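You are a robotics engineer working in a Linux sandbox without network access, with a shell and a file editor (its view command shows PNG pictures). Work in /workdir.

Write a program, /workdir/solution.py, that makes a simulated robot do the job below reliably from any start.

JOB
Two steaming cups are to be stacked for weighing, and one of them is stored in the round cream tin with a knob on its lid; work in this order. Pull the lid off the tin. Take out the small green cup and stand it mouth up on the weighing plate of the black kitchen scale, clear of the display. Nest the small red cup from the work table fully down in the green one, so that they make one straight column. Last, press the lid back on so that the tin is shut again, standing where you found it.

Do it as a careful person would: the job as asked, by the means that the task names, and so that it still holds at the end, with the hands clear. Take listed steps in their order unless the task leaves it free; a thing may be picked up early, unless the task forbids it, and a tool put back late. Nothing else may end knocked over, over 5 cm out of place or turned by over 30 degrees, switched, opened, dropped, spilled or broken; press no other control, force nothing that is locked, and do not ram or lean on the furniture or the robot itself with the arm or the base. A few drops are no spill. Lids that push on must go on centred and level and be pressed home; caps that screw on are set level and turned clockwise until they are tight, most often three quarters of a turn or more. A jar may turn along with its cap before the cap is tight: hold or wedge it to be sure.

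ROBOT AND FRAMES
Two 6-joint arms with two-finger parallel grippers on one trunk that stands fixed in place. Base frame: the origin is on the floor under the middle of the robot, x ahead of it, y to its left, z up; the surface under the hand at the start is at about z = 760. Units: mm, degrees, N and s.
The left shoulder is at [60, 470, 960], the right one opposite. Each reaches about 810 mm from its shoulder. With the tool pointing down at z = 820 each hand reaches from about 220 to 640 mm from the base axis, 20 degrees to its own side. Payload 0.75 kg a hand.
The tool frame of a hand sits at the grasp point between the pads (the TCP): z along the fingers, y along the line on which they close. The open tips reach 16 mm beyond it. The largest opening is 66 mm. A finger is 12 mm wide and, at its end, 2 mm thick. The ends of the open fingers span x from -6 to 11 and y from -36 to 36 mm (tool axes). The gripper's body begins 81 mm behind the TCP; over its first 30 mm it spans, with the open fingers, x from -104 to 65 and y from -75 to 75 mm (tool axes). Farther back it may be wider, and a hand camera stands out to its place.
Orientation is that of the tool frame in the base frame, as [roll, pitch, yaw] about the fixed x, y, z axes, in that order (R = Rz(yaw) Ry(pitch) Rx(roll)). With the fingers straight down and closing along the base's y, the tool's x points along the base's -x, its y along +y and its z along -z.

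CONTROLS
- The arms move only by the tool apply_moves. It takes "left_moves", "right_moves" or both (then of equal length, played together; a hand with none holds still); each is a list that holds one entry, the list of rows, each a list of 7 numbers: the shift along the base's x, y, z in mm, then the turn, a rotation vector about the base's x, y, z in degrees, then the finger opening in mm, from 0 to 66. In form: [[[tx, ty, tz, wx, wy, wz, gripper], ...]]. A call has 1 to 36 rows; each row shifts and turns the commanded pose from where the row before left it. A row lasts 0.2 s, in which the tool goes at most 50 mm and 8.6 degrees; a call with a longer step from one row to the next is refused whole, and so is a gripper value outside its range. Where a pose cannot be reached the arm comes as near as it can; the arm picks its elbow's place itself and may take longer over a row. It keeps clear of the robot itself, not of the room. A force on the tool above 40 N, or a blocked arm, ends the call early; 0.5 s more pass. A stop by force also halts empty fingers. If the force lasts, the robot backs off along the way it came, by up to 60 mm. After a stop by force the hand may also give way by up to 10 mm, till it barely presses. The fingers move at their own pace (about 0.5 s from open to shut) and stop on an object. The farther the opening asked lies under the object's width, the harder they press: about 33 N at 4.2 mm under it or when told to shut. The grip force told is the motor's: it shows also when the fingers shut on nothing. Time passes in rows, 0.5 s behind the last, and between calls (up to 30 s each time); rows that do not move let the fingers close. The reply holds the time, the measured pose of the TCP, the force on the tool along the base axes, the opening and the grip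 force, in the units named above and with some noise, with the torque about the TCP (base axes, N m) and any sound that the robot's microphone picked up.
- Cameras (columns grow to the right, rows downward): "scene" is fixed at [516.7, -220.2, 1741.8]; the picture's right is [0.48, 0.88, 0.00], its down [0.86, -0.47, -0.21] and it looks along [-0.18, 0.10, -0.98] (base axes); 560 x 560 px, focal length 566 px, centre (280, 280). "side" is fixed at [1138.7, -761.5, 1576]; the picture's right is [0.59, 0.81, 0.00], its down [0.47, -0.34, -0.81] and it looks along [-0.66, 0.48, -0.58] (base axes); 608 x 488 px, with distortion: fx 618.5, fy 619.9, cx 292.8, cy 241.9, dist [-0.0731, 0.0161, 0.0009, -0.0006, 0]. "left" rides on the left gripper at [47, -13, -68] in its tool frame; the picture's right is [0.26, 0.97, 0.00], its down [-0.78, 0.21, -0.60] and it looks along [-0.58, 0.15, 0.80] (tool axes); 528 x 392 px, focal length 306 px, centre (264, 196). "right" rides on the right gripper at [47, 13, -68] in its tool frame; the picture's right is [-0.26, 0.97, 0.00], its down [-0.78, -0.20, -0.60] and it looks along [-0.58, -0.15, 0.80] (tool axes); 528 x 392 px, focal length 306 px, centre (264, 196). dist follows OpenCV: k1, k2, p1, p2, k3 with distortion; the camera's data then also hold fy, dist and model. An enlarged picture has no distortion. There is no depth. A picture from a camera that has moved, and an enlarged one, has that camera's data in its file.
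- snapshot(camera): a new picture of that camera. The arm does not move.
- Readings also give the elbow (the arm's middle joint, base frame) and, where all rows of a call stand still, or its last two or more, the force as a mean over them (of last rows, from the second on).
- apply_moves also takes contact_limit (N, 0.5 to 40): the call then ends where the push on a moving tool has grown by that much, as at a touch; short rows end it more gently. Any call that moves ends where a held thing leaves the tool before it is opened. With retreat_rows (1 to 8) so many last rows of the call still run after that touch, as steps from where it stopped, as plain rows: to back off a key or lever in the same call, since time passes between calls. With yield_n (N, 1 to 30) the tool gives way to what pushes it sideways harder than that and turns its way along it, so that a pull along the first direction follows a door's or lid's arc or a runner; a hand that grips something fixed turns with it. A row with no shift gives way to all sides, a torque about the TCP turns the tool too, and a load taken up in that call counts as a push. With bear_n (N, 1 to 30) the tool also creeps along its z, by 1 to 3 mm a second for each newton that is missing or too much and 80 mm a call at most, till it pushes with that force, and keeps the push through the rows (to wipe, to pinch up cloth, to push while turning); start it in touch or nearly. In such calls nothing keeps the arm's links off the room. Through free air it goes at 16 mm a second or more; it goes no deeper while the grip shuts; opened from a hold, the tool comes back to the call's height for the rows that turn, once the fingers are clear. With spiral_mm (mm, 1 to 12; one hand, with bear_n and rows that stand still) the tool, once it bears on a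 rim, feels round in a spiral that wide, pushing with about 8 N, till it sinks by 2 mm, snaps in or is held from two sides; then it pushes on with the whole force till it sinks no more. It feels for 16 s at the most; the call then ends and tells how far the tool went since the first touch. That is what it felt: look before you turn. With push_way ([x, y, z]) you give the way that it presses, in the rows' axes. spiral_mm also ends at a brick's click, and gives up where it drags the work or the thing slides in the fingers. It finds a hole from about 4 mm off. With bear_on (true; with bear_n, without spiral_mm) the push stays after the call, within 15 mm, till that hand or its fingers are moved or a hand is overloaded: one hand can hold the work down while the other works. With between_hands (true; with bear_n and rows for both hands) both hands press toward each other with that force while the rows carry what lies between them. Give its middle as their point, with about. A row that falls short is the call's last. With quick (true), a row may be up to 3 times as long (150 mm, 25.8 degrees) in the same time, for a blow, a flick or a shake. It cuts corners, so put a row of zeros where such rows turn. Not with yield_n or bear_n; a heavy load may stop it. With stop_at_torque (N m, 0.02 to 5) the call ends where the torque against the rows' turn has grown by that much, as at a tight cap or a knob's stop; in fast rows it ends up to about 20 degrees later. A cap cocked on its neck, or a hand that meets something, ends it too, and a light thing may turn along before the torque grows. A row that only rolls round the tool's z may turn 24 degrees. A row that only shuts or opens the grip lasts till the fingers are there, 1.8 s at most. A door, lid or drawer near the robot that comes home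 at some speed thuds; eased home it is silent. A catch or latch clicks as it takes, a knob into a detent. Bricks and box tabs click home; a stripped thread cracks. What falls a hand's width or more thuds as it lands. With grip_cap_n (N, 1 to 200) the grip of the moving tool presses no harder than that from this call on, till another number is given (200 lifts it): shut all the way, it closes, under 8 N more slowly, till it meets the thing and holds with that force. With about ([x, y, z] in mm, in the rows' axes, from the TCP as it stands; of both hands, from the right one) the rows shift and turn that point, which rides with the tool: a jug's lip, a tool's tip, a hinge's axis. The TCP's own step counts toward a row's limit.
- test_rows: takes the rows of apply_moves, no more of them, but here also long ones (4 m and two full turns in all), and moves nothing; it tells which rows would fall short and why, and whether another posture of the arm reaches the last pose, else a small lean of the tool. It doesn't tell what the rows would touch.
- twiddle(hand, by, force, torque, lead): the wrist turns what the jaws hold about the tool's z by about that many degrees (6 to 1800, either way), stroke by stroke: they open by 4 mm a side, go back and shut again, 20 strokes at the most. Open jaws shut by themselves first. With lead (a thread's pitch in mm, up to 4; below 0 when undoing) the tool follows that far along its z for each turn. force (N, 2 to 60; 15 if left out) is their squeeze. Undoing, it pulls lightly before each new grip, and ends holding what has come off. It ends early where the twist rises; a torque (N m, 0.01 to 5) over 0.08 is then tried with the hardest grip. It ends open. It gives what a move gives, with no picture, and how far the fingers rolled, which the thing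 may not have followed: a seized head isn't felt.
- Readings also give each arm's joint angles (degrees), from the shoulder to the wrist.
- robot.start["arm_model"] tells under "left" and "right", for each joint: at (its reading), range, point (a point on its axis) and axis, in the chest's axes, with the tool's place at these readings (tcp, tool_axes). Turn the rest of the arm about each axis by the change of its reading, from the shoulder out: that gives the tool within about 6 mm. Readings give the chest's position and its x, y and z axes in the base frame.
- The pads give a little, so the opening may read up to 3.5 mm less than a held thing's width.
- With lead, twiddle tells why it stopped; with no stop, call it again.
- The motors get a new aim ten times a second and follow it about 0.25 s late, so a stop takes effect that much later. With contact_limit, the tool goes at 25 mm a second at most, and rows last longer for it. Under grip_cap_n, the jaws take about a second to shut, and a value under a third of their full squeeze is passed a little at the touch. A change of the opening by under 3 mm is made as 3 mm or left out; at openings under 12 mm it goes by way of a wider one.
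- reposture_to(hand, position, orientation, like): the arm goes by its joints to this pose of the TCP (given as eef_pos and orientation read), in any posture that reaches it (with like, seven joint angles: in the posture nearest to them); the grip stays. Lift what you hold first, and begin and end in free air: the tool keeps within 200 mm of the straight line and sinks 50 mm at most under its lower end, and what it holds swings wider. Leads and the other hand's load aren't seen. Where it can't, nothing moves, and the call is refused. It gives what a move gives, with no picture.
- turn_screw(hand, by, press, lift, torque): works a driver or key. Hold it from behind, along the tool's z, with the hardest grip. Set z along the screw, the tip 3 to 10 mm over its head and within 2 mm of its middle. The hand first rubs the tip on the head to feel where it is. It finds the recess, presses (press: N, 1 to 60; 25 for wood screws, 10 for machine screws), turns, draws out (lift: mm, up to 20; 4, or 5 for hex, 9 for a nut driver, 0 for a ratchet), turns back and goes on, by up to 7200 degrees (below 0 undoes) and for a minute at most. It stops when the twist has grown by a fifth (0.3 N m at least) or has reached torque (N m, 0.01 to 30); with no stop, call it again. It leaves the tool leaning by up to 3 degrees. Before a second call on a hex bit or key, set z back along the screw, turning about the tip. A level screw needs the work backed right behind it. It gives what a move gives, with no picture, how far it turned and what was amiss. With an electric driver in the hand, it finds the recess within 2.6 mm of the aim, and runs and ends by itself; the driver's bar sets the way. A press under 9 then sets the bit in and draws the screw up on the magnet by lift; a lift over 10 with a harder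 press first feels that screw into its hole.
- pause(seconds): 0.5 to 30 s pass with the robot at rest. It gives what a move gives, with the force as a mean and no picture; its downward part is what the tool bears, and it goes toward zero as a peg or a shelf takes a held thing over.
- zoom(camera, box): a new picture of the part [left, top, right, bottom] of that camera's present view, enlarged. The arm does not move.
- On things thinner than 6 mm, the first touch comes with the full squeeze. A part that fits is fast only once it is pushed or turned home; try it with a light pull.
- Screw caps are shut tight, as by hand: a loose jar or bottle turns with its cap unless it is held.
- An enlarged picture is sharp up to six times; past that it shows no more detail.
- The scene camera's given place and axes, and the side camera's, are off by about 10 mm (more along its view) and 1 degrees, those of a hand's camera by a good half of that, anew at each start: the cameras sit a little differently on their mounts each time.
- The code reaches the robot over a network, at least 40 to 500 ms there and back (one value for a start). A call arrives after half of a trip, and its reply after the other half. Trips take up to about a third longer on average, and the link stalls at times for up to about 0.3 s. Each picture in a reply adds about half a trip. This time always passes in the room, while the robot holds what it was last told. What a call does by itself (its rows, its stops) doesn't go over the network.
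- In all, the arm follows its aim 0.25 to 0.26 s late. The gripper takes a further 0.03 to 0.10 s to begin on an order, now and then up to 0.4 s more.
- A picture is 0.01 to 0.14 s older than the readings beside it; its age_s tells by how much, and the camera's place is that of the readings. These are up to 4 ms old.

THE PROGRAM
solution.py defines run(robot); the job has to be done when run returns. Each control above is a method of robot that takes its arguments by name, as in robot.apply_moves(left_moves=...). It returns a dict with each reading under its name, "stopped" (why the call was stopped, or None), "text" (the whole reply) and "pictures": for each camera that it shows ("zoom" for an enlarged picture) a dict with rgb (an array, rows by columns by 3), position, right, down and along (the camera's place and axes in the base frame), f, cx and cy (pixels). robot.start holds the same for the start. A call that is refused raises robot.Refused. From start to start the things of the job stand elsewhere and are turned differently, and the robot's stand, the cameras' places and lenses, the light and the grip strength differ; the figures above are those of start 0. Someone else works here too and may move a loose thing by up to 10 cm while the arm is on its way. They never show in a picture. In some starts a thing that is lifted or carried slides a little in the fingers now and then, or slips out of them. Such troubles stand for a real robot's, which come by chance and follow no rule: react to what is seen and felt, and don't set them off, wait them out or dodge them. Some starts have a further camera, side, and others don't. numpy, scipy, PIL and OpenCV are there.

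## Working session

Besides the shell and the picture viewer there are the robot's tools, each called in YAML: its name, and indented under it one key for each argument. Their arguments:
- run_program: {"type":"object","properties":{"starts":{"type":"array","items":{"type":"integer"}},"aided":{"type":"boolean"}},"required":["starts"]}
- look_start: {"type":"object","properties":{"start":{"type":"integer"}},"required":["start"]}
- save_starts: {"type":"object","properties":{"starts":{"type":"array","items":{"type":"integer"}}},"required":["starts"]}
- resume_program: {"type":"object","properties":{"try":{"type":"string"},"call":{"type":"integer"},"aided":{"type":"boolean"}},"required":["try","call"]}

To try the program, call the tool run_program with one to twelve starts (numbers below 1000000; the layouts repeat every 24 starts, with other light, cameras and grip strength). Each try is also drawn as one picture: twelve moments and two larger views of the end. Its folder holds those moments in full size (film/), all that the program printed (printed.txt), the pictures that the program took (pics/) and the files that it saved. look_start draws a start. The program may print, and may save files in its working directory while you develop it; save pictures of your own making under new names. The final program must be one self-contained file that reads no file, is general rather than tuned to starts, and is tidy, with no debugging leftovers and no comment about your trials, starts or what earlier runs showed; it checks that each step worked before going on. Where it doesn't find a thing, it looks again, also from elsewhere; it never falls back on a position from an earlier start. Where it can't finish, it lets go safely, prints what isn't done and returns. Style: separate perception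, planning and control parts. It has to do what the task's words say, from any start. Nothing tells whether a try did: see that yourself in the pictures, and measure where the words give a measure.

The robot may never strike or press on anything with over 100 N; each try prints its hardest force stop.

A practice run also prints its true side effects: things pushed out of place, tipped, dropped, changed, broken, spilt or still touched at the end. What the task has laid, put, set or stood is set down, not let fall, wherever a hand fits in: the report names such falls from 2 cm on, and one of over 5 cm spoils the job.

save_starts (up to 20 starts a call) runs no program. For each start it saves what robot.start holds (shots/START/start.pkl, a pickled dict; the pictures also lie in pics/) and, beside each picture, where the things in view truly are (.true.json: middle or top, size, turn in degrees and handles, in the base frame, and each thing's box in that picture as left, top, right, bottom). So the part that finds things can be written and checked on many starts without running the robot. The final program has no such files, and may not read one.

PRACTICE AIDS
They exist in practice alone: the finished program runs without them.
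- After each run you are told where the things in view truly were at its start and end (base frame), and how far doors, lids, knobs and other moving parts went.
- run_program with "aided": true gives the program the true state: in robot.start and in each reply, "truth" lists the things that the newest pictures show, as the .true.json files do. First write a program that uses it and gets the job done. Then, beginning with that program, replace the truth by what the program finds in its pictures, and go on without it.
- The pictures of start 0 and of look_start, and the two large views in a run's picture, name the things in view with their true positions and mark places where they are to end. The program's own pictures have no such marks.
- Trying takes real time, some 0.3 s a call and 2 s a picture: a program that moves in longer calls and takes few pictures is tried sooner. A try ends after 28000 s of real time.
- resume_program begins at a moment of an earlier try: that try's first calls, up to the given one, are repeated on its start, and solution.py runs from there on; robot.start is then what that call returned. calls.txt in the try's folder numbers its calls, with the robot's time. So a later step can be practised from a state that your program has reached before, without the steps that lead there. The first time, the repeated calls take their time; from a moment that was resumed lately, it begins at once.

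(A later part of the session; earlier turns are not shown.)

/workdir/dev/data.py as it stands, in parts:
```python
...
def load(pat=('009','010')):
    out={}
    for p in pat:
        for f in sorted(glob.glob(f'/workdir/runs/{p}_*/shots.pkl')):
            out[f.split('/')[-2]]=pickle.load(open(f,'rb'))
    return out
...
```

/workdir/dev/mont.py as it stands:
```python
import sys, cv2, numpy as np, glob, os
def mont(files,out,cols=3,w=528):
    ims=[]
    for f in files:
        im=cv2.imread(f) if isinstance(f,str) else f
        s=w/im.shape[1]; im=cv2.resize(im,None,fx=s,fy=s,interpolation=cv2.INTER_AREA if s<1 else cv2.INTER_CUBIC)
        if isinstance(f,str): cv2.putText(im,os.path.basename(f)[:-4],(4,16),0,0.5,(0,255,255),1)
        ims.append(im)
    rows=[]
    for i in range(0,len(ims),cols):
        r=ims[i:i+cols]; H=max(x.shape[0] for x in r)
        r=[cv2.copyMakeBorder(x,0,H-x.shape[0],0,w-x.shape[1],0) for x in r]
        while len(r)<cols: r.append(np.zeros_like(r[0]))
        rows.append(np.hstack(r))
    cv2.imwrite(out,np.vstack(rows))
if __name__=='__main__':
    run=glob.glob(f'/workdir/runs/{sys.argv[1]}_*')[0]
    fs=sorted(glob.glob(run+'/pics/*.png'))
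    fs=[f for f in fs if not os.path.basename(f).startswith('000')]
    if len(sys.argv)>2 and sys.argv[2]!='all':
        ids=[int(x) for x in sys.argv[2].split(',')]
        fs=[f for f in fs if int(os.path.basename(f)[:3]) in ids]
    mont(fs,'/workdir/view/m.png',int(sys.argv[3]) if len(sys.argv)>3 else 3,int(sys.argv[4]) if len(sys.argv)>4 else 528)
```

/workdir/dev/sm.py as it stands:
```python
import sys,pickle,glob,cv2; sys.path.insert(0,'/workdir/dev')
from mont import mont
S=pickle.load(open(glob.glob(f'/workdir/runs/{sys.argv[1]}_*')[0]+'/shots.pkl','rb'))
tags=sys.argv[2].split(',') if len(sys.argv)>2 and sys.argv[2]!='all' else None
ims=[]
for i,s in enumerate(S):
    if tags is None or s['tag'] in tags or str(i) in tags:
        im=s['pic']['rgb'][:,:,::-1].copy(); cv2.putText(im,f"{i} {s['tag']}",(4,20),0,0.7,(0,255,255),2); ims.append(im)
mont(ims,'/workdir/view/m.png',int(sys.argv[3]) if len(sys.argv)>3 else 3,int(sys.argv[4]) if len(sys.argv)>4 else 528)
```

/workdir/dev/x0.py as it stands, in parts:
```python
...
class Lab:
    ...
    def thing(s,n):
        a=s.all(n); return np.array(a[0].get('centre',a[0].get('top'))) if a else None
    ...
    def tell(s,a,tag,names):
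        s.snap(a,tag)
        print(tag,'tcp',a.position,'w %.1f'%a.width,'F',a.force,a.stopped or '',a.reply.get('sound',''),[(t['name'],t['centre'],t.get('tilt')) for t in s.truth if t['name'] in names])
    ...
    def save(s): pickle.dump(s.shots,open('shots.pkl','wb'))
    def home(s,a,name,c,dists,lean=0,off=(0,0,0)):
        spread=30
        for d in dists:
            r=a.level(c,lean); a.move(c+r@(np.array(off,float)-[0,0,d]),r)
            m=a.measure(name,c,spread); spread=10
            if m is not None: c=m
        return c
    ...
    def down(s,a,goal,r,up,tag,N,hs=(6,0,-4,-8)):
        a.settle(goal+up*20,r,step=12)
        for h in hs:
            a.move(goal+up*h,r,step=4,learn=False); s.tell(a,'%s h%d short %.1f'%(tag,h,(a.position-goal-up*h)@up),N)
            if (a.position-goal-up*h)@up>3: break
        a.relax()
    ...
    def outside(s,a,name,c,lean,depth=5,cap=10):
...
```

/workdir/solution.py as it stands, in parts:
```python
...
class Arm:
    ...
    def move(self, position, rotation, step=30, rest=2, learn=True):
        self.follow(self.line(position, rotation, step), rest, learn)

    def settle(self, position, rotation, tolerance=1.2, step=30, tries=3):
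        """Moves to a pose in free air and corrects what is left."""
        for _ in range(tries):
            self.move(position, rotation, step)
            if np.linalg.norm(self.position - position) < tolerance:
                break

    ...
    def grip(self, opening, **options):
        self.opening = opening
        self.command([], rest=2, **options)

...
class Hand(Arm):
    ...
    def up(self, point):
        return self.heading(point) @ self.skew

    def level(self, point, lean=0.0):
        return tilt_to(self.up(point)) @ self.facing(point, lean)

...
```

run_program:
  starts: [4]
  aided: true

```text
start 4: the program ran to its end; ended at 622 s after 456 calls; force stops 0; side effects: cup is still touched; cup was dropped, not set down; picture: runs/013_start4/film.png
truly, at the start (base frame, mm): sample tin middle [411.0, -160.0, 800.0], turned -90.0 degrees; kitchen scale pan top [429.0, 40.0, 778.0], turned -90.0 degrees; steaming cup middle [470.0, 184.0, 775.0], turned -154.0 degrees; lid middle [411.0, -160.0, 848.0], turned -90.0 degrees; kitchen scale tare button middle [325.0, -15.0, 779.0], slid to -0.0 (shut 0.0, open 2.0); kitchen scale middle [411.0, 40.0, 769.0], turned -90.0 degrees
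truly, at the end (base frame, mm): sample tin middle [411.0, -160.0, 800.0], turned -90.0 degrees; kitchen scale pan top [429.0, 40.0, 778.0], turned -90.0 degrees; steaming cup middle [475.0, 196.0, 877.0], turned -149.0 degrees; cup top [87.0, -252.0, 4.0], turned -135.0 degrees; kitchen scale middle [411.0, 40.0, 769.0], turned -90.0 degrees; kitchen scale tare button middle [325.0, -15.0, 779.0], slid to -0.0 (shut 0.0, open 2.0); raw noodle nest middle [367.0, 455.0, 769.0]; oil brush middle [800.0, 140.0, 766.0], turned -82.0 degrees; lid middle [408.0, -348.0, 782.0], turned -112.0 degrees; raw noodle nest middle [307.0, 513.0, 769.0]; bamboo tray middle [426.0, 549.0, 765.0], turned -57.0 degrees; mesh steaming mat middle [405.0, 556.0, 767.0], its own corners [[321.0, 707.0, 774.0], [269.0, 444.0, 774.0], [540.0, 462.0, 765.0], [544.0, 694.0, 773.0]], 100% lying open
truly, parts that move: kitchen scale tare button slides from 0 (shut) to 2 (open) mm: -0 at the start, -0 to -0 on the way, -0 at the end; dial turns from 0 (shut) to 355 (open) degrees: 0 at the start, 0 to 0 on the way, 0 at the end
.1   0. ] [ 1.5 -0.1] 0.69 0.03
    measure red [  2.9 -26.7  -1.8] [ 2.  -0.4] 1.00 0.07
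    measure red [23.1 -7.   0. ] [1.5 0.2] 0.71 0.03
inside tcp [472.7 181.6 790.6] w 32.3 F [-11.8   8.3   2.6]   [('steaming cup', [87.0, -252.0, 15.0], 0), ('steaming cup', [472.0, 184.0, 776.0], 4)]
lifted tcp [475.7 181.  855.9] w 32.3 F [-1.3 -0.1 -8.3]   [('steaming cup', [87.0, -252.0, 15.0], 0), ('steaming cup', [475.0, 184.0, 842.0], 4)]
over tcp [432.6  34.8 855.6] w 32.3 F [-15.2  18.4  -0.7]   [('steaming cup', [87.0, -252.0, 15.0], 0), ('steaming cup', [433.0, 39.0, 841.0], 4)]
nest h10 short 0.4 tcp [434.3  33.2 824.3] w 32.3 F [ 3.5 -4.9  5.3]   [('steaming cup', [87.0, -252.0, 15.0], 0), ('steaming cup', [435.0, 37.0, 809.0], 5)]
nest h5 short 0.1 tcp [434.1  33.8 819. ] w 32.3 F [ 2.5 -3.5  5.2]   [('steaming cup', [87.0, -252.0, 15.0], 0), ('steaming cup', [435.0, 38.0, 804.0], 5)]
nest h0 short -0.1 tcp [433.6  34.6 813.9] w 32.3 F [ 3.9 -4.6  5.3]   [('steaming cup', [87.0, -252.0, 15.0], 0), ('steaming cup', [434.0, 38.0, 799.0], 5)]
nest h-4 short 1.0 tcp [433.8  34.5 810.9] w 32.3 F [-6.5  7.   3.5]   [('steaming cup', [87.0, -252.0, 15.0], 0), ('steaming cup', [434.0, 38.0, 796.0], 5)]
nest h-8 short 2.9 tcp [434.5  33.7 808.8] w 32.3 F [-13.8  15.8   5.7]   [('steaming cup', [87.0, -252.0, 15.0], 0), ('steaming cup', [435.0, 37.0, 794.0], 5)]
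released tcp [434.2  32.2 808.4] w 14.7 F [  9.  -11.1  -0.3]   [('steaming cup', [87.0, -252.0, 15.0], 0), ('steaming cup', [441.0, 41.0, 795.0], 10)]
away tcp [435.9  31.4 862.3] w 32.6 F [ 4.  -4.8 -5. ]   [('steaming cup', [87.0, -252.0, 15.0], 0), ('steaming cup', [436.0, 35.0, 847.0], 5)]
    measure red [ 22.3 -13.2   0.7] [ 1.6 -0.3] 0.63 0.11
inside tcp [433.5  34.8 813.5] w 32.5 F [-14.1  17.    1.1]   [('steaming cup', [87.0, -252.0, 15.0], 0), ('steaming cup', [433.0, 41.0, 799.0], 8)]
unnest tcp [433.4  33.9 863.4] w 32.5 F [-1.8  2.9 -8.8]   [('steaming cup', [87.0, -252.0, 15.0], 0), ('steaming cup', [433.0, 40.0, 849.0], 8)]
back h6 short 0.6 tcp [470.3 184.6 795.6] w 32.5 F [ 4.6 -2.6  5. ]   [('steaming cup', [87.0, -252.0, 15.0], 0), ('steaming cup', [468.0, 190.0, 782.0], 8)]
back h0 short 1.1 tcp [470.1 184.5 790.1] w 32.6 F [0.7 0.2 6.1]   [('steaming cup', [87.0, -252.0, 15.0], 0), ('steaming cup', [468.0, 189.0, 777.0], 8)]
back h-4 short 4.9 tcp [470.4 184.2 789.9] w 32.6 F [-3.1  3.4 10.6]   [('steaming cup', [87.0, -252.0, 15.0], 0), ('steaming cup', [468.0, 189.0, 777.0], 8)]
```

```bash
cd /workdir && sed -e "s/'steaming cup', //g; s/'lid'/L/; s/(the readings.*measured one//; s/\.0,/,/g; s/\.0\]/]/g" runs/013_start4/printed.txt | cut -c1-200
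```

```text
    measure lid [ 2.9 -5.7 -0.6] [-0.1  1.6] 0.63 0.88
    measure lid [-0.6  1.6 -0.4] [-0.2  1.8] 0.53 0.73
    measure lid [0.2 0.3 0.3] [-0.1  1.7] 0.48 0.79
    measure lid [0.4 0.7 0. ] [0.  1.8] 0.38 0.79
park h6 short 0.4 tcp [ 410.9 -349.4  810.8] w 20.2 F [2.6 1.5 5.5]   [(L, [408, -348, 788], 0)]
park h0 short 0.7 tcp [ 410.5 -349.4  805.1] w 20.2 F [3.3 2.4 6. ]   [(L, [408, -348, 782], 0)]
park h-4 short 4.6 tcp [ 411.  -349.3  804.9] w 20.2 F [-17.8  -5.8  11.1]   [(L, [408, -348, 782], 0)]
    measure green [ 0.1 -5.4  0.6] [0.1 2.9] 0.84 0.99
    measure green [-0.5  1.8 -0.2] [0.8 3.3] 1.00 0.88
    measure green [-0.1  1.1 -0.4] [0.7 2.8] 1.00 0.94
inside tcp [ 415.1 -164.3  792.9] w 32.3 F [1.4 1.5 7.2]   [([411, -162, 779], 1), ([470, 184, 775], 0)]
lifted tcp [ 415.2 -160.7  887.6] w 38.4 F [-0.2 -1.5 -8.9]   [([411, -158, 870], 0), ([470, 184, 775], 0)]
lean 11.69525908230095
set h10 short 2.9 tcp [429.2  34.  819.4] w 38.4 F [5.5 8.3 3.7]   [([426, 38, 803], 11), ([470, 184, 775], 0)]
set h6 short 3.9 tcp [432.1  37.8 816.2] w 38.4 F [-12.9 -16.9   2.5]   [([429, 43, 800], 12), ([470, 184, 775], 0)]
released tcp [432.4  35.9 814. ] w 15.4 F [ 2.8  3.3 -3.2]   [([420, 48, 799], 13), ([470, 184, 775], 0)]
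away tcp [430.   34.1 878. ] w 15.4 F [ 0.4  0.6 -7.8]   [([418, 47, 861], 14), ([470, 184, 775], 0)]
===== in 0 0 0
    measure green [16.9  5.6 -0. ] [0. 0.] 1.00 0.00
    measure green [10.1  3.1 -0. ] [0. 0.] 1.00 0.00
    measure red [ 6.  -9.8 -2.2] [1.1 1.6] 1.00 0.86
    measure red [ 0.3  2.1 -1.6] [0.3 1.9] 1.00 0.88
inside tcp [477.9 174.2 787.6] w 28.6 F [ 8.  -4.9 -6. ]   [([302, -465, 1072], 8), ([475, 177, 778], 6)]
lifted tcp [478.5 174.9 853.4] w 28.6 F [-2.4  1.1 -8.6]   [([302, -465, 1072], 8), ([476, 178, 844], 6)]
over tcp [432.8  35.1 857.7] w 28.6 F [-19.1  21.3  -1.4]   [([302, -465, 1072], 8), ([431, 39, 847], 6)]
nest h10 short 2.3 tcp [435.5  31.7 827.1] w 28.7 F [-8.7 11.2  2. ]   [([302, -465, 1072], 9), ([434, 35, 816], 5)]
nest h5 short -1.3 tcp [431.7  36.  818.4] w 28.7 F [ 5.1 -5.6  5. ]   [([302, -465, 1072], 9), ([430, 40, 808], 6)]
nest h0 short 0.3 tcp [433.9  34.6 815. ] w 28.8 F [-11.4  12.9   2.2]   [([302, -465, 1072], 9), ([432, 38, 804], 6)]
nest h-4 short 2.7 tcp [433.8  33.5 813.4] w 28.8 F [ 5.8 -5.7  4.4]   [([302, -465, 1072], 9), ([432, 37, 802], 5)]
nest h-8 short -0.5 tcp [431.2  35.6 806.2] w 28.8 F [-16.6  19.7   1.6]   [([302, -465, 1072], 9), ([429, 40, 796], 6)]
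released tcp [430.5  36.  803.5] w 15.1 F [ 16.6 -18.8  -0.5]   [([302, -465, 1073], 9), ([427, 39, 793], 0)]
away tcp [431.4  35.  856.3] w 65.8 F [ 4.2 -4.5 -6.3]   [([302, -465, 1073], 9), ([427, 39, 793], 0)]
    measure red [ 0.1 -6.7 -6.6] [1.7 2. ] 1.00 0.89
inside tcp [434.2  28.7 807.2] w 31.2 F [-4.   3.6  4. ]   [([302, -465, 1073], 10), ([433, 34, 794], 6)]
unnest tcp [435.2  28.2 861.6] w 31.2 F [-4.4  4.1 -8.3]   [([302, -465, 1073], 10), ([434, 33, 849], 6)]
back h6 short -0.2 tcp [469.7 184.4 794.8] w 31.2 F [ 0.8 -0.3  4.9]   [([302, -465, 1073], 10), ([467, 189, 782], 6)]
back h0 short 0.7 tcp [470.2 184.1 789.7] w 31.2 F [ 4.4 -2.2  4.9]   [([302, -465, 1073], 10), ([468, 188, 777], 6)]
back h-4 short 3.8 tcp [470.5 183.9 788.8] w 31.2 F [-16.4  11.9   6. ]   [([302, -465, 1073], 10), ([468, 188, 776], 6)]
===== out 0 0 0
    measure green [-25.6 -12.1   0.1] [1.4 1.8] 0.74 0.06
    measure green [-3.7 -4.1 -0. ] [1.4 1.9] 0.84 0.00
    measure red [ -9.1 -26.3  -3.3] [1.5 1.7] 0.99 0.07
    measure red [ 4.5 -8.6 -0. ] [0.9 2.2] 0.87 0.01
    measure red [12.  -2.7 -0. ] [0.9 2.2] 0.63 0.02
    measure red [-9.3 10.8  6.2] [ 1.7 -0.6] 0.50 0.51
around tcp [462.4 194.2 805.8] w 30.7 F [-14.9  10.9   1.5]   [([303, -465, 1074], 11), ([460, 199, 794], 7)]
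outside 0.0 tcp [462.9 193.5 806.1] w 30.8 F [-9.7  7.   2.9]   [([303, -465, 1074], 11), ([461, 198, 794], 7)]
lifted tcp [465.3 194.  870.1] w 30.8 F [-2.3  0.9 -8.6]   [([303, -465, 1074], 11), ([464, 199, 858], 7)]
over tcp [432.1  34.7 864.6] w 30.8 F [-19.1  22.2  -1.8]   [([303, -465, 1074], 11), ([432, 41, 852], 9)]
nest h10 short -0.6 tcp [434.5  36.  832.6] w 30.8 F [ 1.4 -2.4  4.6]   [([303, -465, 1074], 11), ([434, 42, 820], 9)]
nest h5 short 1.0 tcp [435.2  33.5 829.2] w 30.8 F [ 1.4 -1.4  3.8]   [([303, -465, 1074], 11), ([435, 39, 817], 8)]
nest h0 short -0.3 tcp [432.4  36.9 823. ] w 30.8 F [ 1.7 -0.8  4.1]   [([303, -465, 1074], 11), ([432, 43, 810], 9)]
nest h-4 short -1.0 tcp [433.6  34.8 818.2] w 30.9 F [-17.6  20.5   1.8]   [([303, -465, 1074], 11), ([433, 41, 806], 9)]
nest h-8 short -3.3 tcp [432.  36. 812.] w 30.9 F [ 7.4 -8.3  3.9]   [([303, -465, 1074], 11), ([431, 42, 799], 9)]
released tcp [431.8  37.2 809.6] w 30.9 F [ 10.  -12.1  -1.6]   [([303, -465, 1074], 11), ([431, 43, 797], 9)]
away tcp [432.1  36.8 860.3] w 30.9 F [ 4.5 -4.8 -6.6]   [([303, -465, 1074], 12), ([431, 43, 848], 9)]
    measure red [ 20.2 -13.7   1.9] [ 1.8 -0.4] 0.61 0.13
inside tcp [431.7  37.2 807.3] w 30.4 F [ 3.2 -2.7  3. ]   [([303, -465, 1074], 12), ([431, 44, 795], 8)]
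unnest tcp [432.   36.1 857. ] w 30.5 F [-1.5  2.6 -8.3]   [([303, -465, 1074], 12), ([431, 43, 845], 9)]
back h6 short 0.9 tcp [471.1 184.6 795.9] w 30.8 F [ 4.1 -2.   5.2]   [([303, -465, 1074], 12), ([469, 190, 784], 9)]
back h0 short 0.7 tcp [470.7 184.7 789.7] w 30.8 F [ 4.6 -2.7  5.3]   [([303, -465, 1074], 12), ([468, 190, 778], 9)]
back h-4 short 3.8 tcp [471.2 184.5 788.8] w 30.8 F [ 3.3 -1.7 10.7]   [([303, -465, 1074], 12), ([469, 190, 777], 8)]
===== out 15 3 3
    measure green [10.7 34.4  0.3] [ 1.5 -0.2] 0.87 0.08
    measure green [-9.5 13.2 -0. ] [ 1.5 -0.1] 0.80 0.00
    measure red [ 14.8 -16.4  -1.5] [ 2.6 -0.6] 0.97 0.06
    measure red [22.2 -6.8  0. ] [1.5 0.2] 0.71 0.03
    measure red [ 7.4  0.6 -0. ] [1.5 0.2] 0.66 0.02
    measure red [8.1 0.  2. ] [ 0.7 -1.3] 0.42 0.32
around tcp [468.6 185.2 799.2] w 31.1 F [-8.9  5.3  1.5]   [([304, -465, 1074], 13), ([468, 187, 785], 8)]
outside 0.0 tcp [469.6 185.4 799.9] w 31.1 F [-10.    5.7   3.5]   [([304, -465, 1074], 13), ([469, 188, 786], 8)]
lifted tcp [472.2 186.2 863.8] w 31.1 F [-2.   0.8 -9.1]   [([304, -465, 1074], 13), ([472, 189, 850], 8)]
over tcp [431.4  42.5 864.6] w 31.1 F [-14.   16.1  -0.6]   [([304, -465, 1074], 13), ([432, 46, 851], 8)]
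nest h10 short -1.5 tcp [432.7  43.4 831. ] w 31.1 F [ 3.5 -5.   5.3]   [([304, -465, 1074], 13), ([433, 47, 817], 8)]
nest h5 short 0.0 tcp [432.1  44.  827.5] w 31.1 F [-10.1  12.1   2.1]   [([304, -465, 1074], 13), ([433, 47, 813], 8)]
nest h0 short 0.7 tcp [433.3  41.6 823.2] w 31.1 F [-12.2  14.4   2.6]   [([304, -465, 1074], 13), ([434, 45, 809], 8)]
nest h-4 short -0.8 tcp [431.9  42.6 817.7] w 31.1 F [ 3.9 -3.5  5.5]   [([304, -465, 1074], 13), ([432, 46, 803], 8)]
nest h-8 short -1.1 tcp [430.6  43.1 813.4] w 31.1 F [-12.4  15.1   1.7]   [([304, -465, 1074], 14), ([431, 46, 799], 7)]
released tcp [430.5  43.6 812.5] w 31.1 F [ 5.8 -6.6 -1.4]   [([304, -465, 1074], 14), ([431, 47, 798], 7)]
away tcp [429.7  43.8 861.5] w 31.2 F [-1.2  1.2 -8.8]   [([304, -465, 1074], 14), ([430, 47, 847], 7)]
    measure red [ 24.4 -11.1  -2.2] [1.4 0.3] 0.66 0.15
inside tcp [433.3  37.  811.4] w 30.9 F [ 4.6 -6.   3.8]   [([304, -465, 1074], 14), ([432, 44, 799], 9)]
unnest tcp [433.8  36.9 862.9] w 30.9 F [-2.1  2.5 -8.5]   [([304, -465, 1074], 14), ([433, 43, 850], 9)]
back h6 short 0.3 tcp [471.  184.5 795.3] w 31.1 F [ 3.5 -1.6  5.2]   [([304, -465, 1074], 14), ([469, 190, 783], 9)]
back h0 short 0.3 tcp [470.5 184.4 789.3] w 31.2 F [ 3.8 -1.9  5.3]   [([304, -465, 1074], 14), ([468, 190, 777], 9)]
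back h-4 short 4.0 tcp [470.9 184.  789. ] w 31.2 F [ 2.5 -1.  10.8]   [([304, -465, 1074], 14), ([468, 190, 777], 9)]
===== out 25 0 -5
    measure green [-24.4  -9.7   0. ] [ 1.5 -0.1] 0.81 0.00
    measure green [ 8.1 -9.9  0.1] [ 1.5 -0.1] 0.64 0.10
    measure red [  5.5 -12.    0. ] [1.5 0.2] 1.00 0.02
    measure red [17.2  2.9 -0. ] [1.5 0.3] 0.81 0.07
    measure red [6.3 2.7 0. ] [1.5 0.2] 0.70 0.00
    measure red [-1.   5.3 -2.2] [1.  0.4] 0.44 0.17
around tcp [467.3 187.4 799.4] w 31.4 F [-2.2  2.6 -6.8]   [([305, -465, 1074], 15), ([468, 187, 785], 17)]
outside 0.0 tcp [468.3 186.5 801.5] w 31.4 F [ 3.5 -1.2 -6.7]   [([305, -465, 1074], 16), ([469, 186, 787], 17)]
lifted tcp [471.9 188.4 865.2] w 31.4 F [-1.8  0.7 -9.6]   [([305, -465, 1074], 16), ([473, 188, 851], 17)]
over tcp [427.3  38.2 867.6] w 31.4 F [-11.6  14.8   0.3]   [([305, -465, 1074], 16), ([429, 39, 852], 17)]
nest h10 short 0.2 tcp [426.9  35.9 835.2] w 31.4 F [ 2.  -3.5  5.8]   [([305, -465, 1074], 17), ([428, 36, 820], 18)]
nest h5 short 0.2 tcp [427.   34.5 830.2] w 31.4 F [-7.4  8.1  3.8]   [([305, -465, 1074], 17), ([428, 35, 815], 18)]
nest h0 short 0.0 tcp [426.   35.4 825. ] w 31.4 F [ 2.5 -3.4  5.3]   [([305, -465, 1074], 17), ([427, 36, 810], 17)]
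nest h-4 short 0.2 tcp [425.7  35.7 821.2] w 31.5 F [ 3.  -4.   5.2]   [([305, -465, 1074], 19), ([427, 36, 806], 17)]
nest h-8 short 1.0 tcp [427.4  35.9 818. ] w 31.5 F [ 3.3 -3.1  5.7]   [([305, -464, 1074], 20), ([428, 36, 803], 17)]
released tcp [427.1  35.2 818.2] w 31.5 F [ 6.1 -6.  -0.6]   [([87, -252, 15], 0), ([428, 35, 803], 18)]
away tcp [427.   34.9 867.1] w 31.5 F [-0.5  0.9 -9.2]   [([87, -252, 15], 0), ([429, 35, 852], 18)]
    measure red [24.9 -9.3 -1.2] [1.4 0.1] 0.64 0.19
inside tcp [432.6  36.2 811.1] w 32.1 F [ 2.8 -4.   4.5]   [([87, -252, 15], 0), ([432, 43, 798], 9)]
unnest tcp [432.8  36.2 860. ] w 32.1 F [-1.6  1.2 -8.3]   [([87, -252, 15], 0), ([432, 42, 847], 9)]
back h6 short 0.1 tcp [469.9 185.1 795.1] w 32.1 F [ 4.5 -2.4  5.1]   [([87, -252, 15], 0), ([467, 190, 782], 8)]
back h0 short 0.9 tcp [469.8 184.3 789.9] w 32.1 F [-15.1  10.6   4.8]   [([87, -252, 15], 0), ([467, 190, 777], 9)]
back h-4 short 4.4 tcp [470.8 183.6 789.4] w 32.1 F [ 7.3 -4.  13.3]   [([87, -252, 15], 0), ([468, 189, 777], 8)]
===== in 0 6 0
    measure green [ 35.2 -23.4   0. ] [ 1.5 -0.2] 0.69 0.08
    measure green [  9.8 -11.2  -0. ] [ 1.5 -0.1] 0.66 0.02
    measure red [ -0.8 -19.1   0.1] [1.5 0.2] 1.00 0.04
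    measure red [ 22.1 -13.8   0. ] [1.5 0.2] 0.71 0.02
inside tcp [472.4 183.  789.7] w 31.5 F [-8.9  7.   3.3]   [([87, -252, 15], 0), ([470, 188, 777], 9)]
lifted tcp [474.8 181.6 854.2] w 31.5 F [-2.3  0.8 -9. ]   [([87, -252, 15], 0), ([473, 187, 841], 9)]
over tcp [428.9  41.3 856.8] w 31.6 F [-18.3  21.5  -1.6]   [([87, -252, 15], 0), ([428, 48, 844], 9)]
nest h10 short -1.3 tcp [430.   39.7 821.9] w 31.6 F [-1.2  0.6  4.2]   [([87, -252, 15], 0), ([429, 46, 808], 9)]
nest h5 short 0.0 tcp [429.7  40.2 818.2] w 31.6 F [-18.1  20.6   1.3]   [([87, -252, 15], 0), ([429, 47, 805], 9)]
nest h0 short 4.1 tcp [433.3  36.2 817.2] w 31.6 F [-2.9  2.   4.2]   [([87, -252, 15], 0), ([433, 42, 804], 8)]
released tcp [433.6  36.  815.4] w 14.8 F [ 12.  -13.8  -0.4]   [([87, -252, 15], 0), ([439, 47, 804], 11)]
away tcp [435.3  34.2 869.1] w 31.6 F [ 3.  -3.2 -5.8]   [([87, -252, 15], 0), ([435, 40, 855], 7)]
    measure red [ 22.1 -13.6   0.4] [ 1.6 -0.2] 0.63 0.14
inside tcp [433.4  35.2 812.1] w 31.9 F [-7.2  9.   1.9]   [([87, -252, 15], 0), ([433, 41, 799], 9)]
unnest tcp [433.3  35.1 862. ] w 32.1 F [-1.8  2.8 -8.7]   [([87, -252, 15], 0), ([433, 41, 849], 9)]
back h6 short -0.3 tcp [470.4 184.3 794.7] w 32.1 F [ 3.4 -1.5  5.2]   [([87, -252, 15], 0), ([468, 190, 782], 8)]
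back h0 short 1.0 tcp [470.2 184.  790. ] w 32.1 F [ 1.5 -0.3  5.4]   [([87, -252, 15], 0), ([468, 189, 777], 8)]
back h-4 short 4.8 tcp [470.4 183.8 789.8] w 32.1 F [-9.1  7.6  9.2]   [([87, -252, 15], 0), ([468, 189, 777], 8)]
===== in 10 0 0
    measure green [-19.5  -2.3   0. ] [ 1.5 -0.2] 0.71 0.05
    measure green [  6.1 -12.1   0. ] [ 1.5 -0.1] 0.69 0.03
    measure red [  2.9 -26.7  -1.8] [ 2.  -0.4] 1.00 0.07
    measure red [23.1 -7.   0. ] [1.5 0.2] 0.71 0.03
inside tcp [472.7 181.6 790.6] w 32.3 F [-11.8   8.3   2.6]   [([87, -252, 15], 0), ([472, 184, 776], 4)]
lifted tcp [475.7 181.  855.9] w 32.3 F [-1.3 -0.1 -8.3]   [([87, -252, 15], 0), ([475, 184, 842], 4)]
over tcp [432.6  34.8 855.6] w 32.3 F [-15.2  18.4  -0.7]   [([87, -252, 15], 0), ([433, 39, 841], 4)]
nest h10 short 0.4 tcp [434.3  33.2 824.3] w 32.3 F [ 3.5 -4.9  5.3]   [([87, -252, 15], 0), ([435, 37, 809], 5)]
nest h5 short 0.1 tcp [434.1  33.8 819. ] w 32.3 F [ 2.5 -3.5  5.2]   [([87, -252, 15], 0), ([435, 38, 804], 5)]
nest h0 short -0.1 tcp [433.6  34.6 813.9] w 32.3 F [ 3.9 -4.6  5.3]   [([87, -252, 15], 0), ([434, 38, 799], 5)]
nest h-4 short 1.0 tcp [433.8  34.5 810.9] w 32.3 F [-6.5  7.   3.5]   [([87, -252, 15], 0), ([434, 38, 796], 5)]
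nest h-8 short 2.9 tcp [434.5  33.7 808.8] w 32.3 F [-13.8  15.8   5.7]   [([87, -252, 15], 0), ([435, 37, 794], 5)]
released tcp [434.2  32.2 808.4] w 14.7 F [  9.  -11.1  -0.3]   [([87, -252, 15], 0), ([441, 41, 795], 10)]
away tcp [435.9  31.4 862.3] w 32.6 F [ 4.  -4.8 -5. ]   [([87, -252, 15], 0), ([436, 35, 847], 5)]
    measure red [ 22.3 -13.2   0.7] [ 1.6 -0.3] 0.63 0.11
inside tcp [433.5  34.8 813.5] w 32.5 F [-14.1  17.    1.1]   [([87, -252, 15], 0), ([433, 41, 799], 8)]
unnest tcp [433.4  33.9 863.4] w 32.5 F [-1.8  2.9 -8.8]   [([87, -252, 15], 0), ([433, 40, 849], 8)]
back h6 short 0.6 tcp [470.3 184.6 795.6] w 32.5 F [ 4.6 -2.6  5. ]   [([87, -252, 15], 0), ([468, 190, 782], 8)]
back h0 short 1.1 tcp [470.1 184.5 790.1] w 32.6 F [0.7 0.2 6.1]   [([87, -252, 15], 0), ([468, 189, 777], 8)]
back h-4 short 4.9 tcp [470.4 184.2 789.9] w 32.6 F [-3.1  3.4 10.6]   [([87, -252, 15], 0), ([468, 189, 777], 8)]
```

```bash
cd /workdir && python3 - <<'EOF'
import pickle
S=pickle.load(open('/workdir/runs/013_start4/shots.pkl','rb'))
print([(i,s['tag'][:8]) for i,s in enumerate(S)][:32])
EOF
python3 dev/sm.py 013 3,4,7,8,9,17,19,20,24 3 528
```

```text
[(0, 'park h6 '), (1, 'park h0 '), (2, 'park h-4'), (3, 'inside'), (4, 'lifted'), (5, 'set h10 '), (6, 'set h6 s'), (7, 'released'), (8, 'away'), (9, 'inside'), (10, 'lifted'), (11, 'over'), (12, 'nest h10'), (13, 'nest h5 '), (14, 'nest h0 '), (15, 'nest h-4'), (16, 'nest h-8'), (17, 'released'), (18, 'away'), (19, 'inside'), (20, 'unnest'), (21, 'back h6 '), (22, 'back h0 '), (23, 'back h-4'), (24, 'around'), (25, 'outside '), (26, 'lifted'), (27, 'over'), (28, 'nest h10'), (29, 'nest h5 '), (30, 'nest h0 '), (31, 'nest h-4')]
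```

View /workdir/view/m.png

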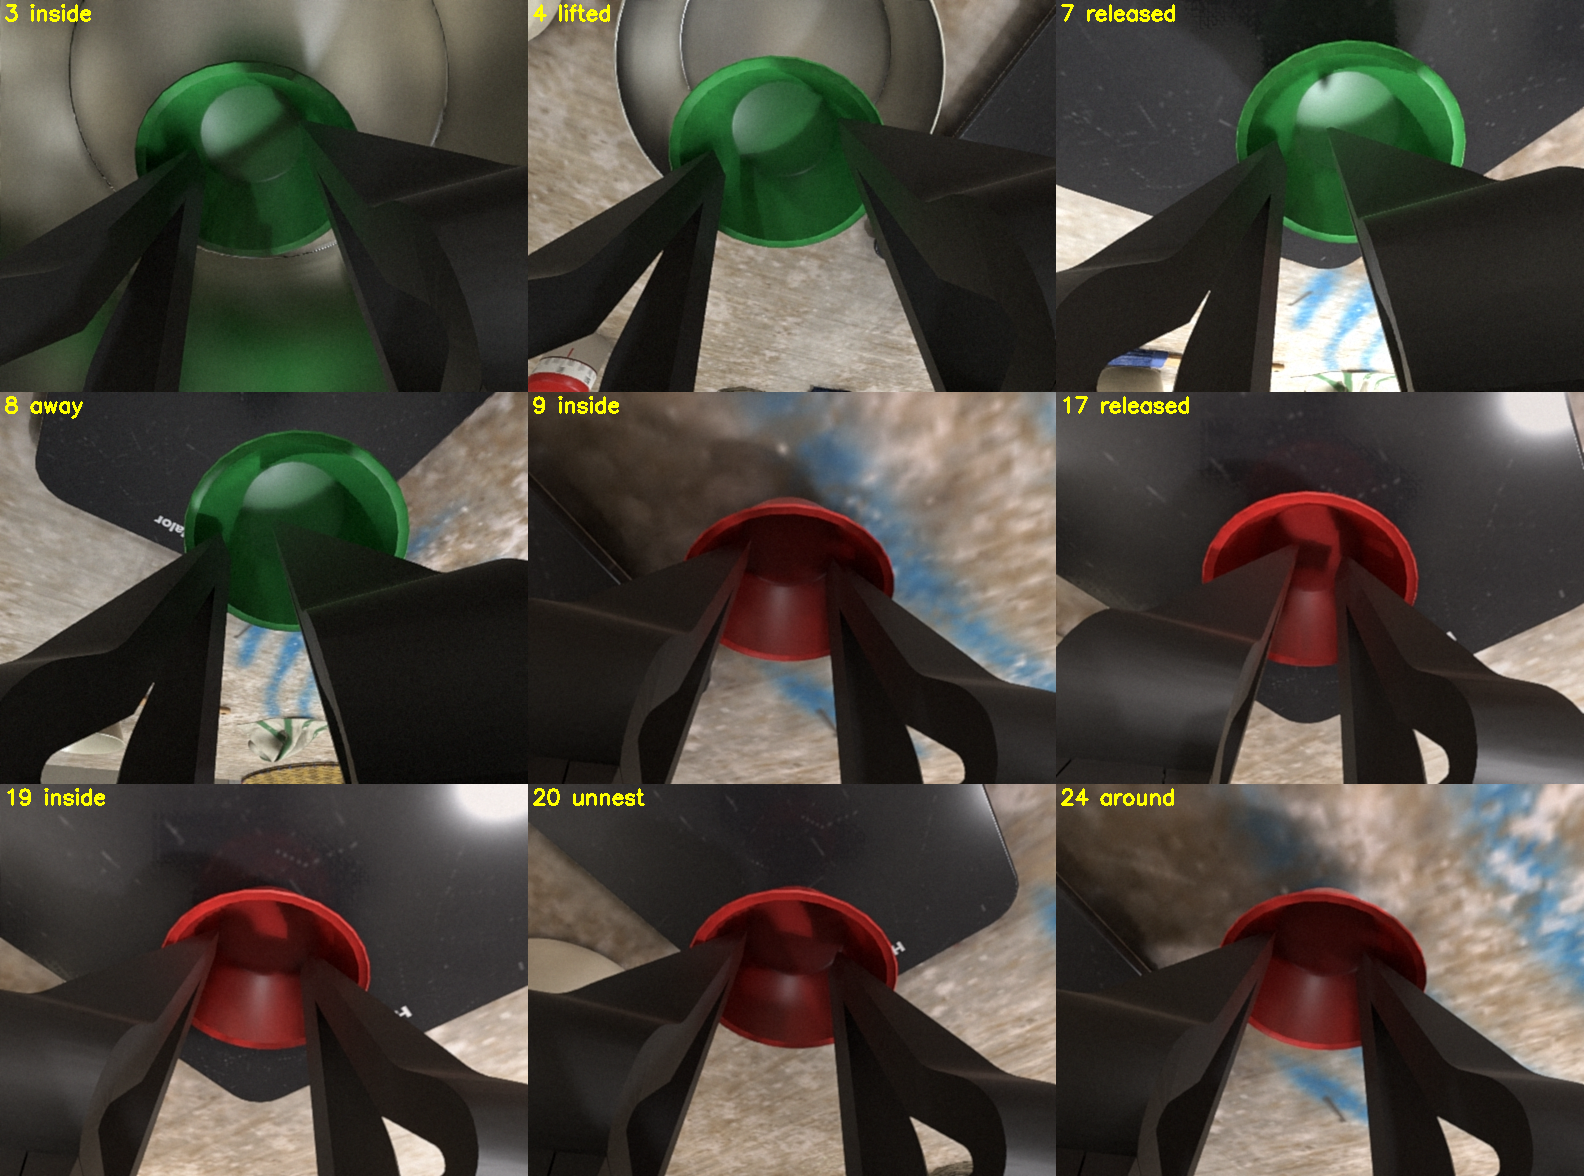

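```bash
cd /workdir && cat > dev/e9.py <<'EOF'
def run(robot):
    s=Lab(robot); L,R=s.L,s.R; C=('steaming cup',)
    red=s.thing('steaming cup')+[0,0,14]; home=red.copy()
    for mode,lean,par in (('out',0,10),('out',15,6),('out',25,20),('cap',0,4),('cap',0,10),('step',0,0)):
        print('=====',mode,lean,par)
        if mode=='out': c=s.outside(L,'red',red,lean,cap=par); rel=66
        else:
            L.grip(66); c=s.home(L,'red',red,(130,70)); L.grip(20); r=L.level(c); rel=20
            L.settle(c+r@[-2.5,0,-30],r,step=15); L.settle(c+r@[-2.5,0,-1],r,step=10)
            if mode=='cap': L.grip(45,grip_cap_n=par); s.tell(L,'inside',C); L.grip(45); s.tell(L,'inside',C)
            else:
                for g in (24,27,30,33,36):
                    L.grip(g,grip_cap_n=200); s.tell(L,'g%d %.1f'%(g,L.reply['left_grasp_force']),C)
                    if L.width<g-1: break
        p,r=L.position,L.rotation; up=L.up(c)
        L.move(p+up*50,r,step=10); s.tell(L,'lifted',C)
        L.move(p+up*50+[-60,0,0],r); L.move(p+up*50,r); s.tell(L,'carried',C)
        s.down(L,p,r,up,'back',C,(0,-4,-8)); L.grip(rel); s.tell(L,'released',C); L.move(L.position+[0,0,50],L.rotation,step=10); s.tell(L,'away',C)
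        red=s.thing('steaming cup')+[0,0,14]
        if red[2]>795: break
    s.save()
EOF
cat src/*.py dev/x0.py dev/e9.py > solution.py
cat > dev/p.sh <<'EOF'
sed -e "s/'steaming cup', //g; s/'lid'/L/; s/'sample tin'/T/; s/(the readings.*measured one//; s/\.0,/,/g; s/\.0\]/]/g" /workdir/runs/$1*/printed.txt | cut -c1-${2:-200}
EOF
```

```text
(no output)
```

run_program:
  starts: [4]
  aided: true

```text
start 4: the program ran to its end; ended at 215 s after 195 calls; force stops 0; side effects: none; picture: runs/014_start4/film.png
truly, at the start (base frame, mm): sample tin middle [411.0, -160.0, 800.0], turned -90.0 degrees; kitchen scale pan top [429.0, 40.0, 778.0], turned -90.0 degrees; steaming cup middle [470.0, 184.0, 775.0], turned -154.0 degrees; lid middle [411.0, -160.0, 848.0], turned -90.0 degrees; kitchen scale tare button middle [325.0, -15.0, 779.0], slid to -0.0 (shut 0.0, open 2.0); kitchen scale middle [411.0, 40.0, 769.0], turned -90.0 degrees
truly, at the end (base frame, mm): sample tin middle [411.0, -160.0, 800.0], turned -90.0 degrees; kitchen scale pan top [429.0, 40.0, 778.0], turned -90.0 degrees; steaming cup middle [500.0, 165.0, 775.0], turned -144.0 degrees; kitchen scale middle [411.0, 40.0, 769.0], turned -90.0 degrees; kitchen scale tare button middle [325.0, -15.0, 779.0], slid to -0.0 (shut 0.0, open 2.0); lid middle [411.0, -160.0, 848.0], turned -90.0 degrees; oil brush middle [800.0, 140.0, 766.0], turned -82.0 degrees; raw noodle nest middle [367.0, 455.0, 769.0]; bamboo tray middle [426.0, 549.0, 765.0], turned -57.0 degrees; raw noodle nest middle [307.0, 513.0, 769.0]; mesh steaming mat middle [405.0, 556.0, 767.0], its own corners [[321.0, 707.0, 774.0], [269.0, 444.0, 774.0], [540.0, 462.0, 765.0], [544.0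, 694.0, 773.0]], 100% lying open; oil dish middle [910.0, 80.0, 780.0], turned -90.0 degrees; dirty noodle nest middle [869.0, -48.0, 763.0]
truly, parts that move: kitchen scale tare button slides from 0 (shut) to 2 (open) mm: -0 at the start, -0 to -0 on the way, -0 at the end
ort -0.2 tcp [483.7 179.9 786.6] w 30.4 F [ 4.8 -2.7  7.2]   [('steaming cup', [482.0, 182.0, 775.0], 3)]
back h-4 short 3.9 tcp [484.3 179.3 786.7] w 30.4 F [0.5 1.  9.9]   [('steaming cup', [483.0, 182.0, 775.0], 2)]
released tcp [485.1 179.1 786.5] w 21.4 F [ 6.6 -4.1 -1.4]   [('steaming cup', [484.0, 181.0, 775.0], 0)]
away tcp [485.3 178.3 835.8] w 21.4 F [-2.4  1.1 -8.8]   [('steaming cup', [484.0, 181.0, 775.0], 0)]
===== cap 0 10
    measure red [ 5.9 -9.6 -1.5] [1.6 2.2] 1.00 0.91
    measure red [ 0.   1.9 -1.6] [0.5 1.6] 1.00 0.84
inside tcp [493.1 171.7 788.2] w 29.4 F [-11.6   8.8   4.2]   [('steaming cup', [490.0, 175.0, 775.0], 3)]
inside tcp [493.2 171.7 788.3] w 29.5 F [-8.6  6.5  4.5]   [('steaming cup', [490.0, 175.0, 775.0], 3)]
lifted tcp [492.5 172.  837.2] w 33.0 F [-2.7  1.1 -8.4]   [('steaming cup', [490.0, 175.0, 823.0], 3)]
carried tcp [493.  173.4 836.2] w 33.2 F [-16.9  10.9   0.2]   [('steaming cup', [491.0, 176.0, 822.0], 3)]
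back h0 short 1.5 tcp [493.7 172.2 789.8] w 33.5 F [ 3.8 -1.8  6.4]   [('steaming cup', [491.0, 175.0, 775.0], 3)]
back h-4 short 5.5 tcp [495.3 170.3 789.8] w 33.5 F [-16.   10.6   7.8]   [('steaming cup', [493.0, 173.0, 775.0], 2)]
released tcp [495.5 170.2 790.1] w 18.8 F [ 5.5 -4.1 -1.3]   [('steaming cup', [493.0, 173.0, 775.0], 0)]
away tcp [497.1 169.7 840.6] w 18.8 F [-1.9  1.9 -8.7]   [('steaming cup', [493.0, 173.0, 775.0], 0)]
===== step 0 0
    measure red [ 6.2 -9.4 -1.4] [1.4 2.4] 1.00 0.86
    measure red [ 0.1  1.8 -1.9] [0.7 1.9] 1.00 0.89
g24 0.1 tcp [500.4 164.2 785.8] w 23.9 F [ 4.3 -2.5  5.2]   [('steaming cup', [497.0, 168.0, 775.0], 0)]
g27 0.1 tcp [500.1 164.3 785.4] w 26.5 F [ 6.3 -3.5  5.8]   [('steaming cup', [499.0, 167.0, 775.0], 1)]
g30 0.1 tcp [500.  164.4 785.3] w 26.7 F [-1.1  1.6  5.5]   [('steaming cup', [499.0, 167.0, 775.0], 1)]
lifted tcp [500.  166.1 834.2] w 26.7 F [-2.6  0.9 -8.4]   [('steaming cup', [499.0, 168.0, 823.0], 0)]
carried tcp [498.8 166.7 832.9] w 26.7 F [-17.8  11.3   0.4]   [('steaming cup', [498.0, 169.0, 822.0], 1)]
back h0 short 0.3 tcp [500.1 164.3 785.6] w 26.9 F [ 4.8 -3.   6.3]   [('steaming cup', [499.0, 166.0, 775.0], 1)]
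back h-4 short 4.1 tcp [500.6 163.8 785.4] w 26.9 F [-3.5  3.   9.9]   [('steaming cup', [499.0, 166.0, 775.0], 1)]
released tcp [501.2 163.4 785.2] w 19.9 F [14.3 -9.4 -1. ]   [('steaming cup', [500.0, 165.0, 775.0], 0)]
away tcp [501.8 162.2 836.7] w 19.9 F [-2.3  1.8 -8.6]   [('steaming cup', [500.0, 165.0, 775.0], 0)]
```

```bash
cd /workdir && sh dev/p.sh 014 | head -64
```

```text
===== out 0 10
    measure red [ 6.4 -8.  -2.6] [1.1 1.9] 1.00 0.90
    measure red [-0.2  0.5 -1.3] [0.4 1.7] 1.00 0.89
    measure red [ 0.6  1.6 -0.1] [1.  1.9] 1.00 0.88
    measure red [ 0.8  1.7 -0.3] [0.4 2.7] 1.00 0.69
around tcp [480.  179.  795.1] w 65.9 F [-16.4  11.7   2.3]   [([470, 184, 775], 0)]
outside 10.1 tcp [480.1 178.5 795.3] w 55.4 F [-8.1  6.1  3.2]   [([472, 187, 775], 0)]
lifted tcp [481.5 179.6 845.5] w 55.4 F [-1.9  1.1 -8.7]   [([473, 188, 825], 0)]
carried tcp [478.7 181.3 843.6] w 55.4 F [-16.   10.4  -0.1]   [([470, 189, 823], 0)]
back h0 short -0.1 tcp [479.6 178.9 795.2] w 55.4 F [ 4.6 -2.5  6. ]   [([471, 187, 775], 0)]
back h-4 short 3.7 tcp [479.8 178.4 795. ] w 55.4 F [-3.3  3.3  9.6]   [([471, 187, 775], 1)]
released tcp [479.9 178.3 795.2] w 65.9 F [ 4.9 -3.4 -0.6]   [([471, 187, 775], 0)]
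away tcp [480.5 177.8 844.1] w 65.9 F [-2.1  1.8 -8.4]   [([471, 187, 775], 0)]
===== out 15 6
    measure red [ 8.  -7.5  0.8] [1.5 2.9] 1.00 0.81
    measure red [ 0.4  1.4 -1.2] [1.  2.6] 1.00 0.72
    measure red [ 0.2  0.7 -0.4] [1.1 2.9] 1.00 0.67
    measure red [ 2.2  1.3 -0.5] [1.2 1.8] 1.00 0.63
around tcp [479.8 184.1 797.9] w 65.9 F [-13.2   8.5   2.6]   [([471, 187, 775], 0)]
outside 6.1 tcp [480.6 183.9 798.4] w 55.9 F [-10.2   6.8   3.4]   [([473, 189, 775], 0)]
lifted tcp [483.1 185.8 847.4] w 55.9 F [-2.4  0.9 -8.8]   [([476, 191, 824], 0)]
carried tcp [479.5 185.8 845.5] w 55.9 F [-13.9   7.8   0.4]   [([472, 191, 822], 0)]
back h0 short -0.1 tcp [480.8 185.  798.3] w 55.9 F [ 4.  -2.7  5.3]   [([473, 190, 775], 0)]
back h-4 short 3.6 tcp [482. 184. 798.] w 55.9 F [ 0.3 -0.2  9.4]   [([474, 189, 775], 0)]
released tcp [482.5 183.4 798.4] w 65.8 F [ 7.  -5.6 -1.2]   [([474, 189, 775], 0)]
away tcp [483.7 182.5 848.8] w 65.8 F [-1.6  0.9 -9.1]   [([474, 189, 775], 0)]
===== out 25 20
    measure red [10.4 -5.7  1.6] [0.4 3.8] 1.00 0.77
    measure red [ 0.4  0.5 -0.8] [1.1 2.4] 1.00 0.74
    measure red [ 0.8  1.5 -0. ] [2.2 4. ] 1.00 0.66
    measure red [1.  1.2 0.5] [1.8 1.7] 1.00 0.64
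around tcp [483.2 190.3 799.8] w 65.8 F [-10.7   7.7   2.9]   [([474, 189, 775], 0)]
outside 20.8 tcp [483.2 190.  799.8] w 55.3 F [-8.8  6.3  3. ]   [([476, 192, 775], 0)]
lifted tcp [486.5 193.9 849.2] w 55.3 F [-1.8  1.  -9.8]   [([480, 196, 824], 0)]
carried tcp [483.9 192.9 848.4] w 55.3 F [-12.9   6.9   1. ]   [([477, 195, 823], 0)]
back h0 short -0.2 tcp [481.9 188.9 799.7] w 55.3 F [ 3.5 -1.4  6. ]   [([474, 191, 775], 0)]
back h-4 short 3.9 tcp [483.9 187.6 799.8] w 55.3 F [ 0.5 -0.8  9.7]   [([476, 189, 775], 1)]
released tcp [484.3 186.3 800.5] w 65.9 F [ 4.3 -2.7 -1.2]   [([476, 188, 775], 0)]
away tcp [484.9 185.5 850. ] w 65.9 F [-1.9  1.5 -9.9]   [([476, 188, 775], 0)]
===== cap 0 4
    measure red [ 6.6 -9.1 -2.2] [1. 2.] 1.00 0.89
    measure red [-0.4  2.2 -1.2] [0.1 1.6] 1.00 0.79
inside tcp [483.9 179.3 786.9] w 30.2 F [-4.9  4.   5.2]   [([482, 181, 775], 3)]
inside tcp [484.  179.2 786.8] w 30.2 F [-3.   2.6  4.8]   [([482, 181, 775], 3)]
lifted tcp [484.4 178.8 836.1] w 30.2 F [-2.3  1.6 -8.7]   [([483, 181, 825], 3)]
carried tcp [482.8 181.  834.9] w 30.2 F [-16.   10.5   0.4]   [([481, 183, 823], 3)]
back h0 short -0.2 tcp [483.7 179.9 786.6] w 30.4 F [ 4.8 -2.7  7.2]   [([482, 182, 775], 3)]
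back h-4 short 3.9 tcp [484.3 179.3 786.7] w 30.4 F [0.5 1.  9.9]   [([483, 182, 775], 2)]
released tcp [485.1 179.1 786.5] w 21.4 F [ 6.6 -4.1 -1.4]   [([484, 181, 775], 0)]
away tcp [485.3 178.3 835.8] w 21.4 F [-2.4  1.1 -8.8]   [([484, 181, 775], 0)]
===== cap 0 10
    measure red [ 5.9 -9.6 -1.5] [1.6 2.2] 1.00 0.91
    measure red [ 0.   1.9 -1.6] [0.5 1.6] 1.00 0.84
inside tcp [493.1 171.7 788.2] w 29.4 F [-11.6   8.8   4.2]   [([490, 175, 775], 3)]
inside tcp [493.2 171.7 788.3] w 29.5 F [-8.6  6.5  4.5]   [([490, 175, 775], 3)]
lifted tcp [492.5 172.  837.2] w 33.0 F [-2.7  1.1 -8.4]   [([490, 175, 823], 3)]
carried tcp [493.  173.4 836.2] w 33.2 F [-16.9  10.9   0.2]   [([491, 176, 822], 3)]
back h0 short 1.5 tcp [493.7 172.2 789.8] w 33.5 F [ 3.8 -1.8  6.4]   [([491, 175, 775], 3)]
back h-4 short 5.5 tcp [495.3 170.3 789.8] w 33.5 F [-16.   10.6   7.8]   [([493, 173, 775], 2)]
released tcp [495.5 170.2 790.1] w 18.8 F [ 5.5 -4.1 -1.3]   [([493, 173, 775], 0)]
away tcp [497.1 169.7 840.6] w 18.8 F [-1.9  1.9 -8.7]   [([493, 173, 775], 0)]
===== step 0 0
    measure red [ 6.2 -9.4 -1.4] [1.4 2.4] 1.00 0.86
    measure red [ 0.1  1.8 -1.9] [0.7 1.9] 1.00 0.89
```

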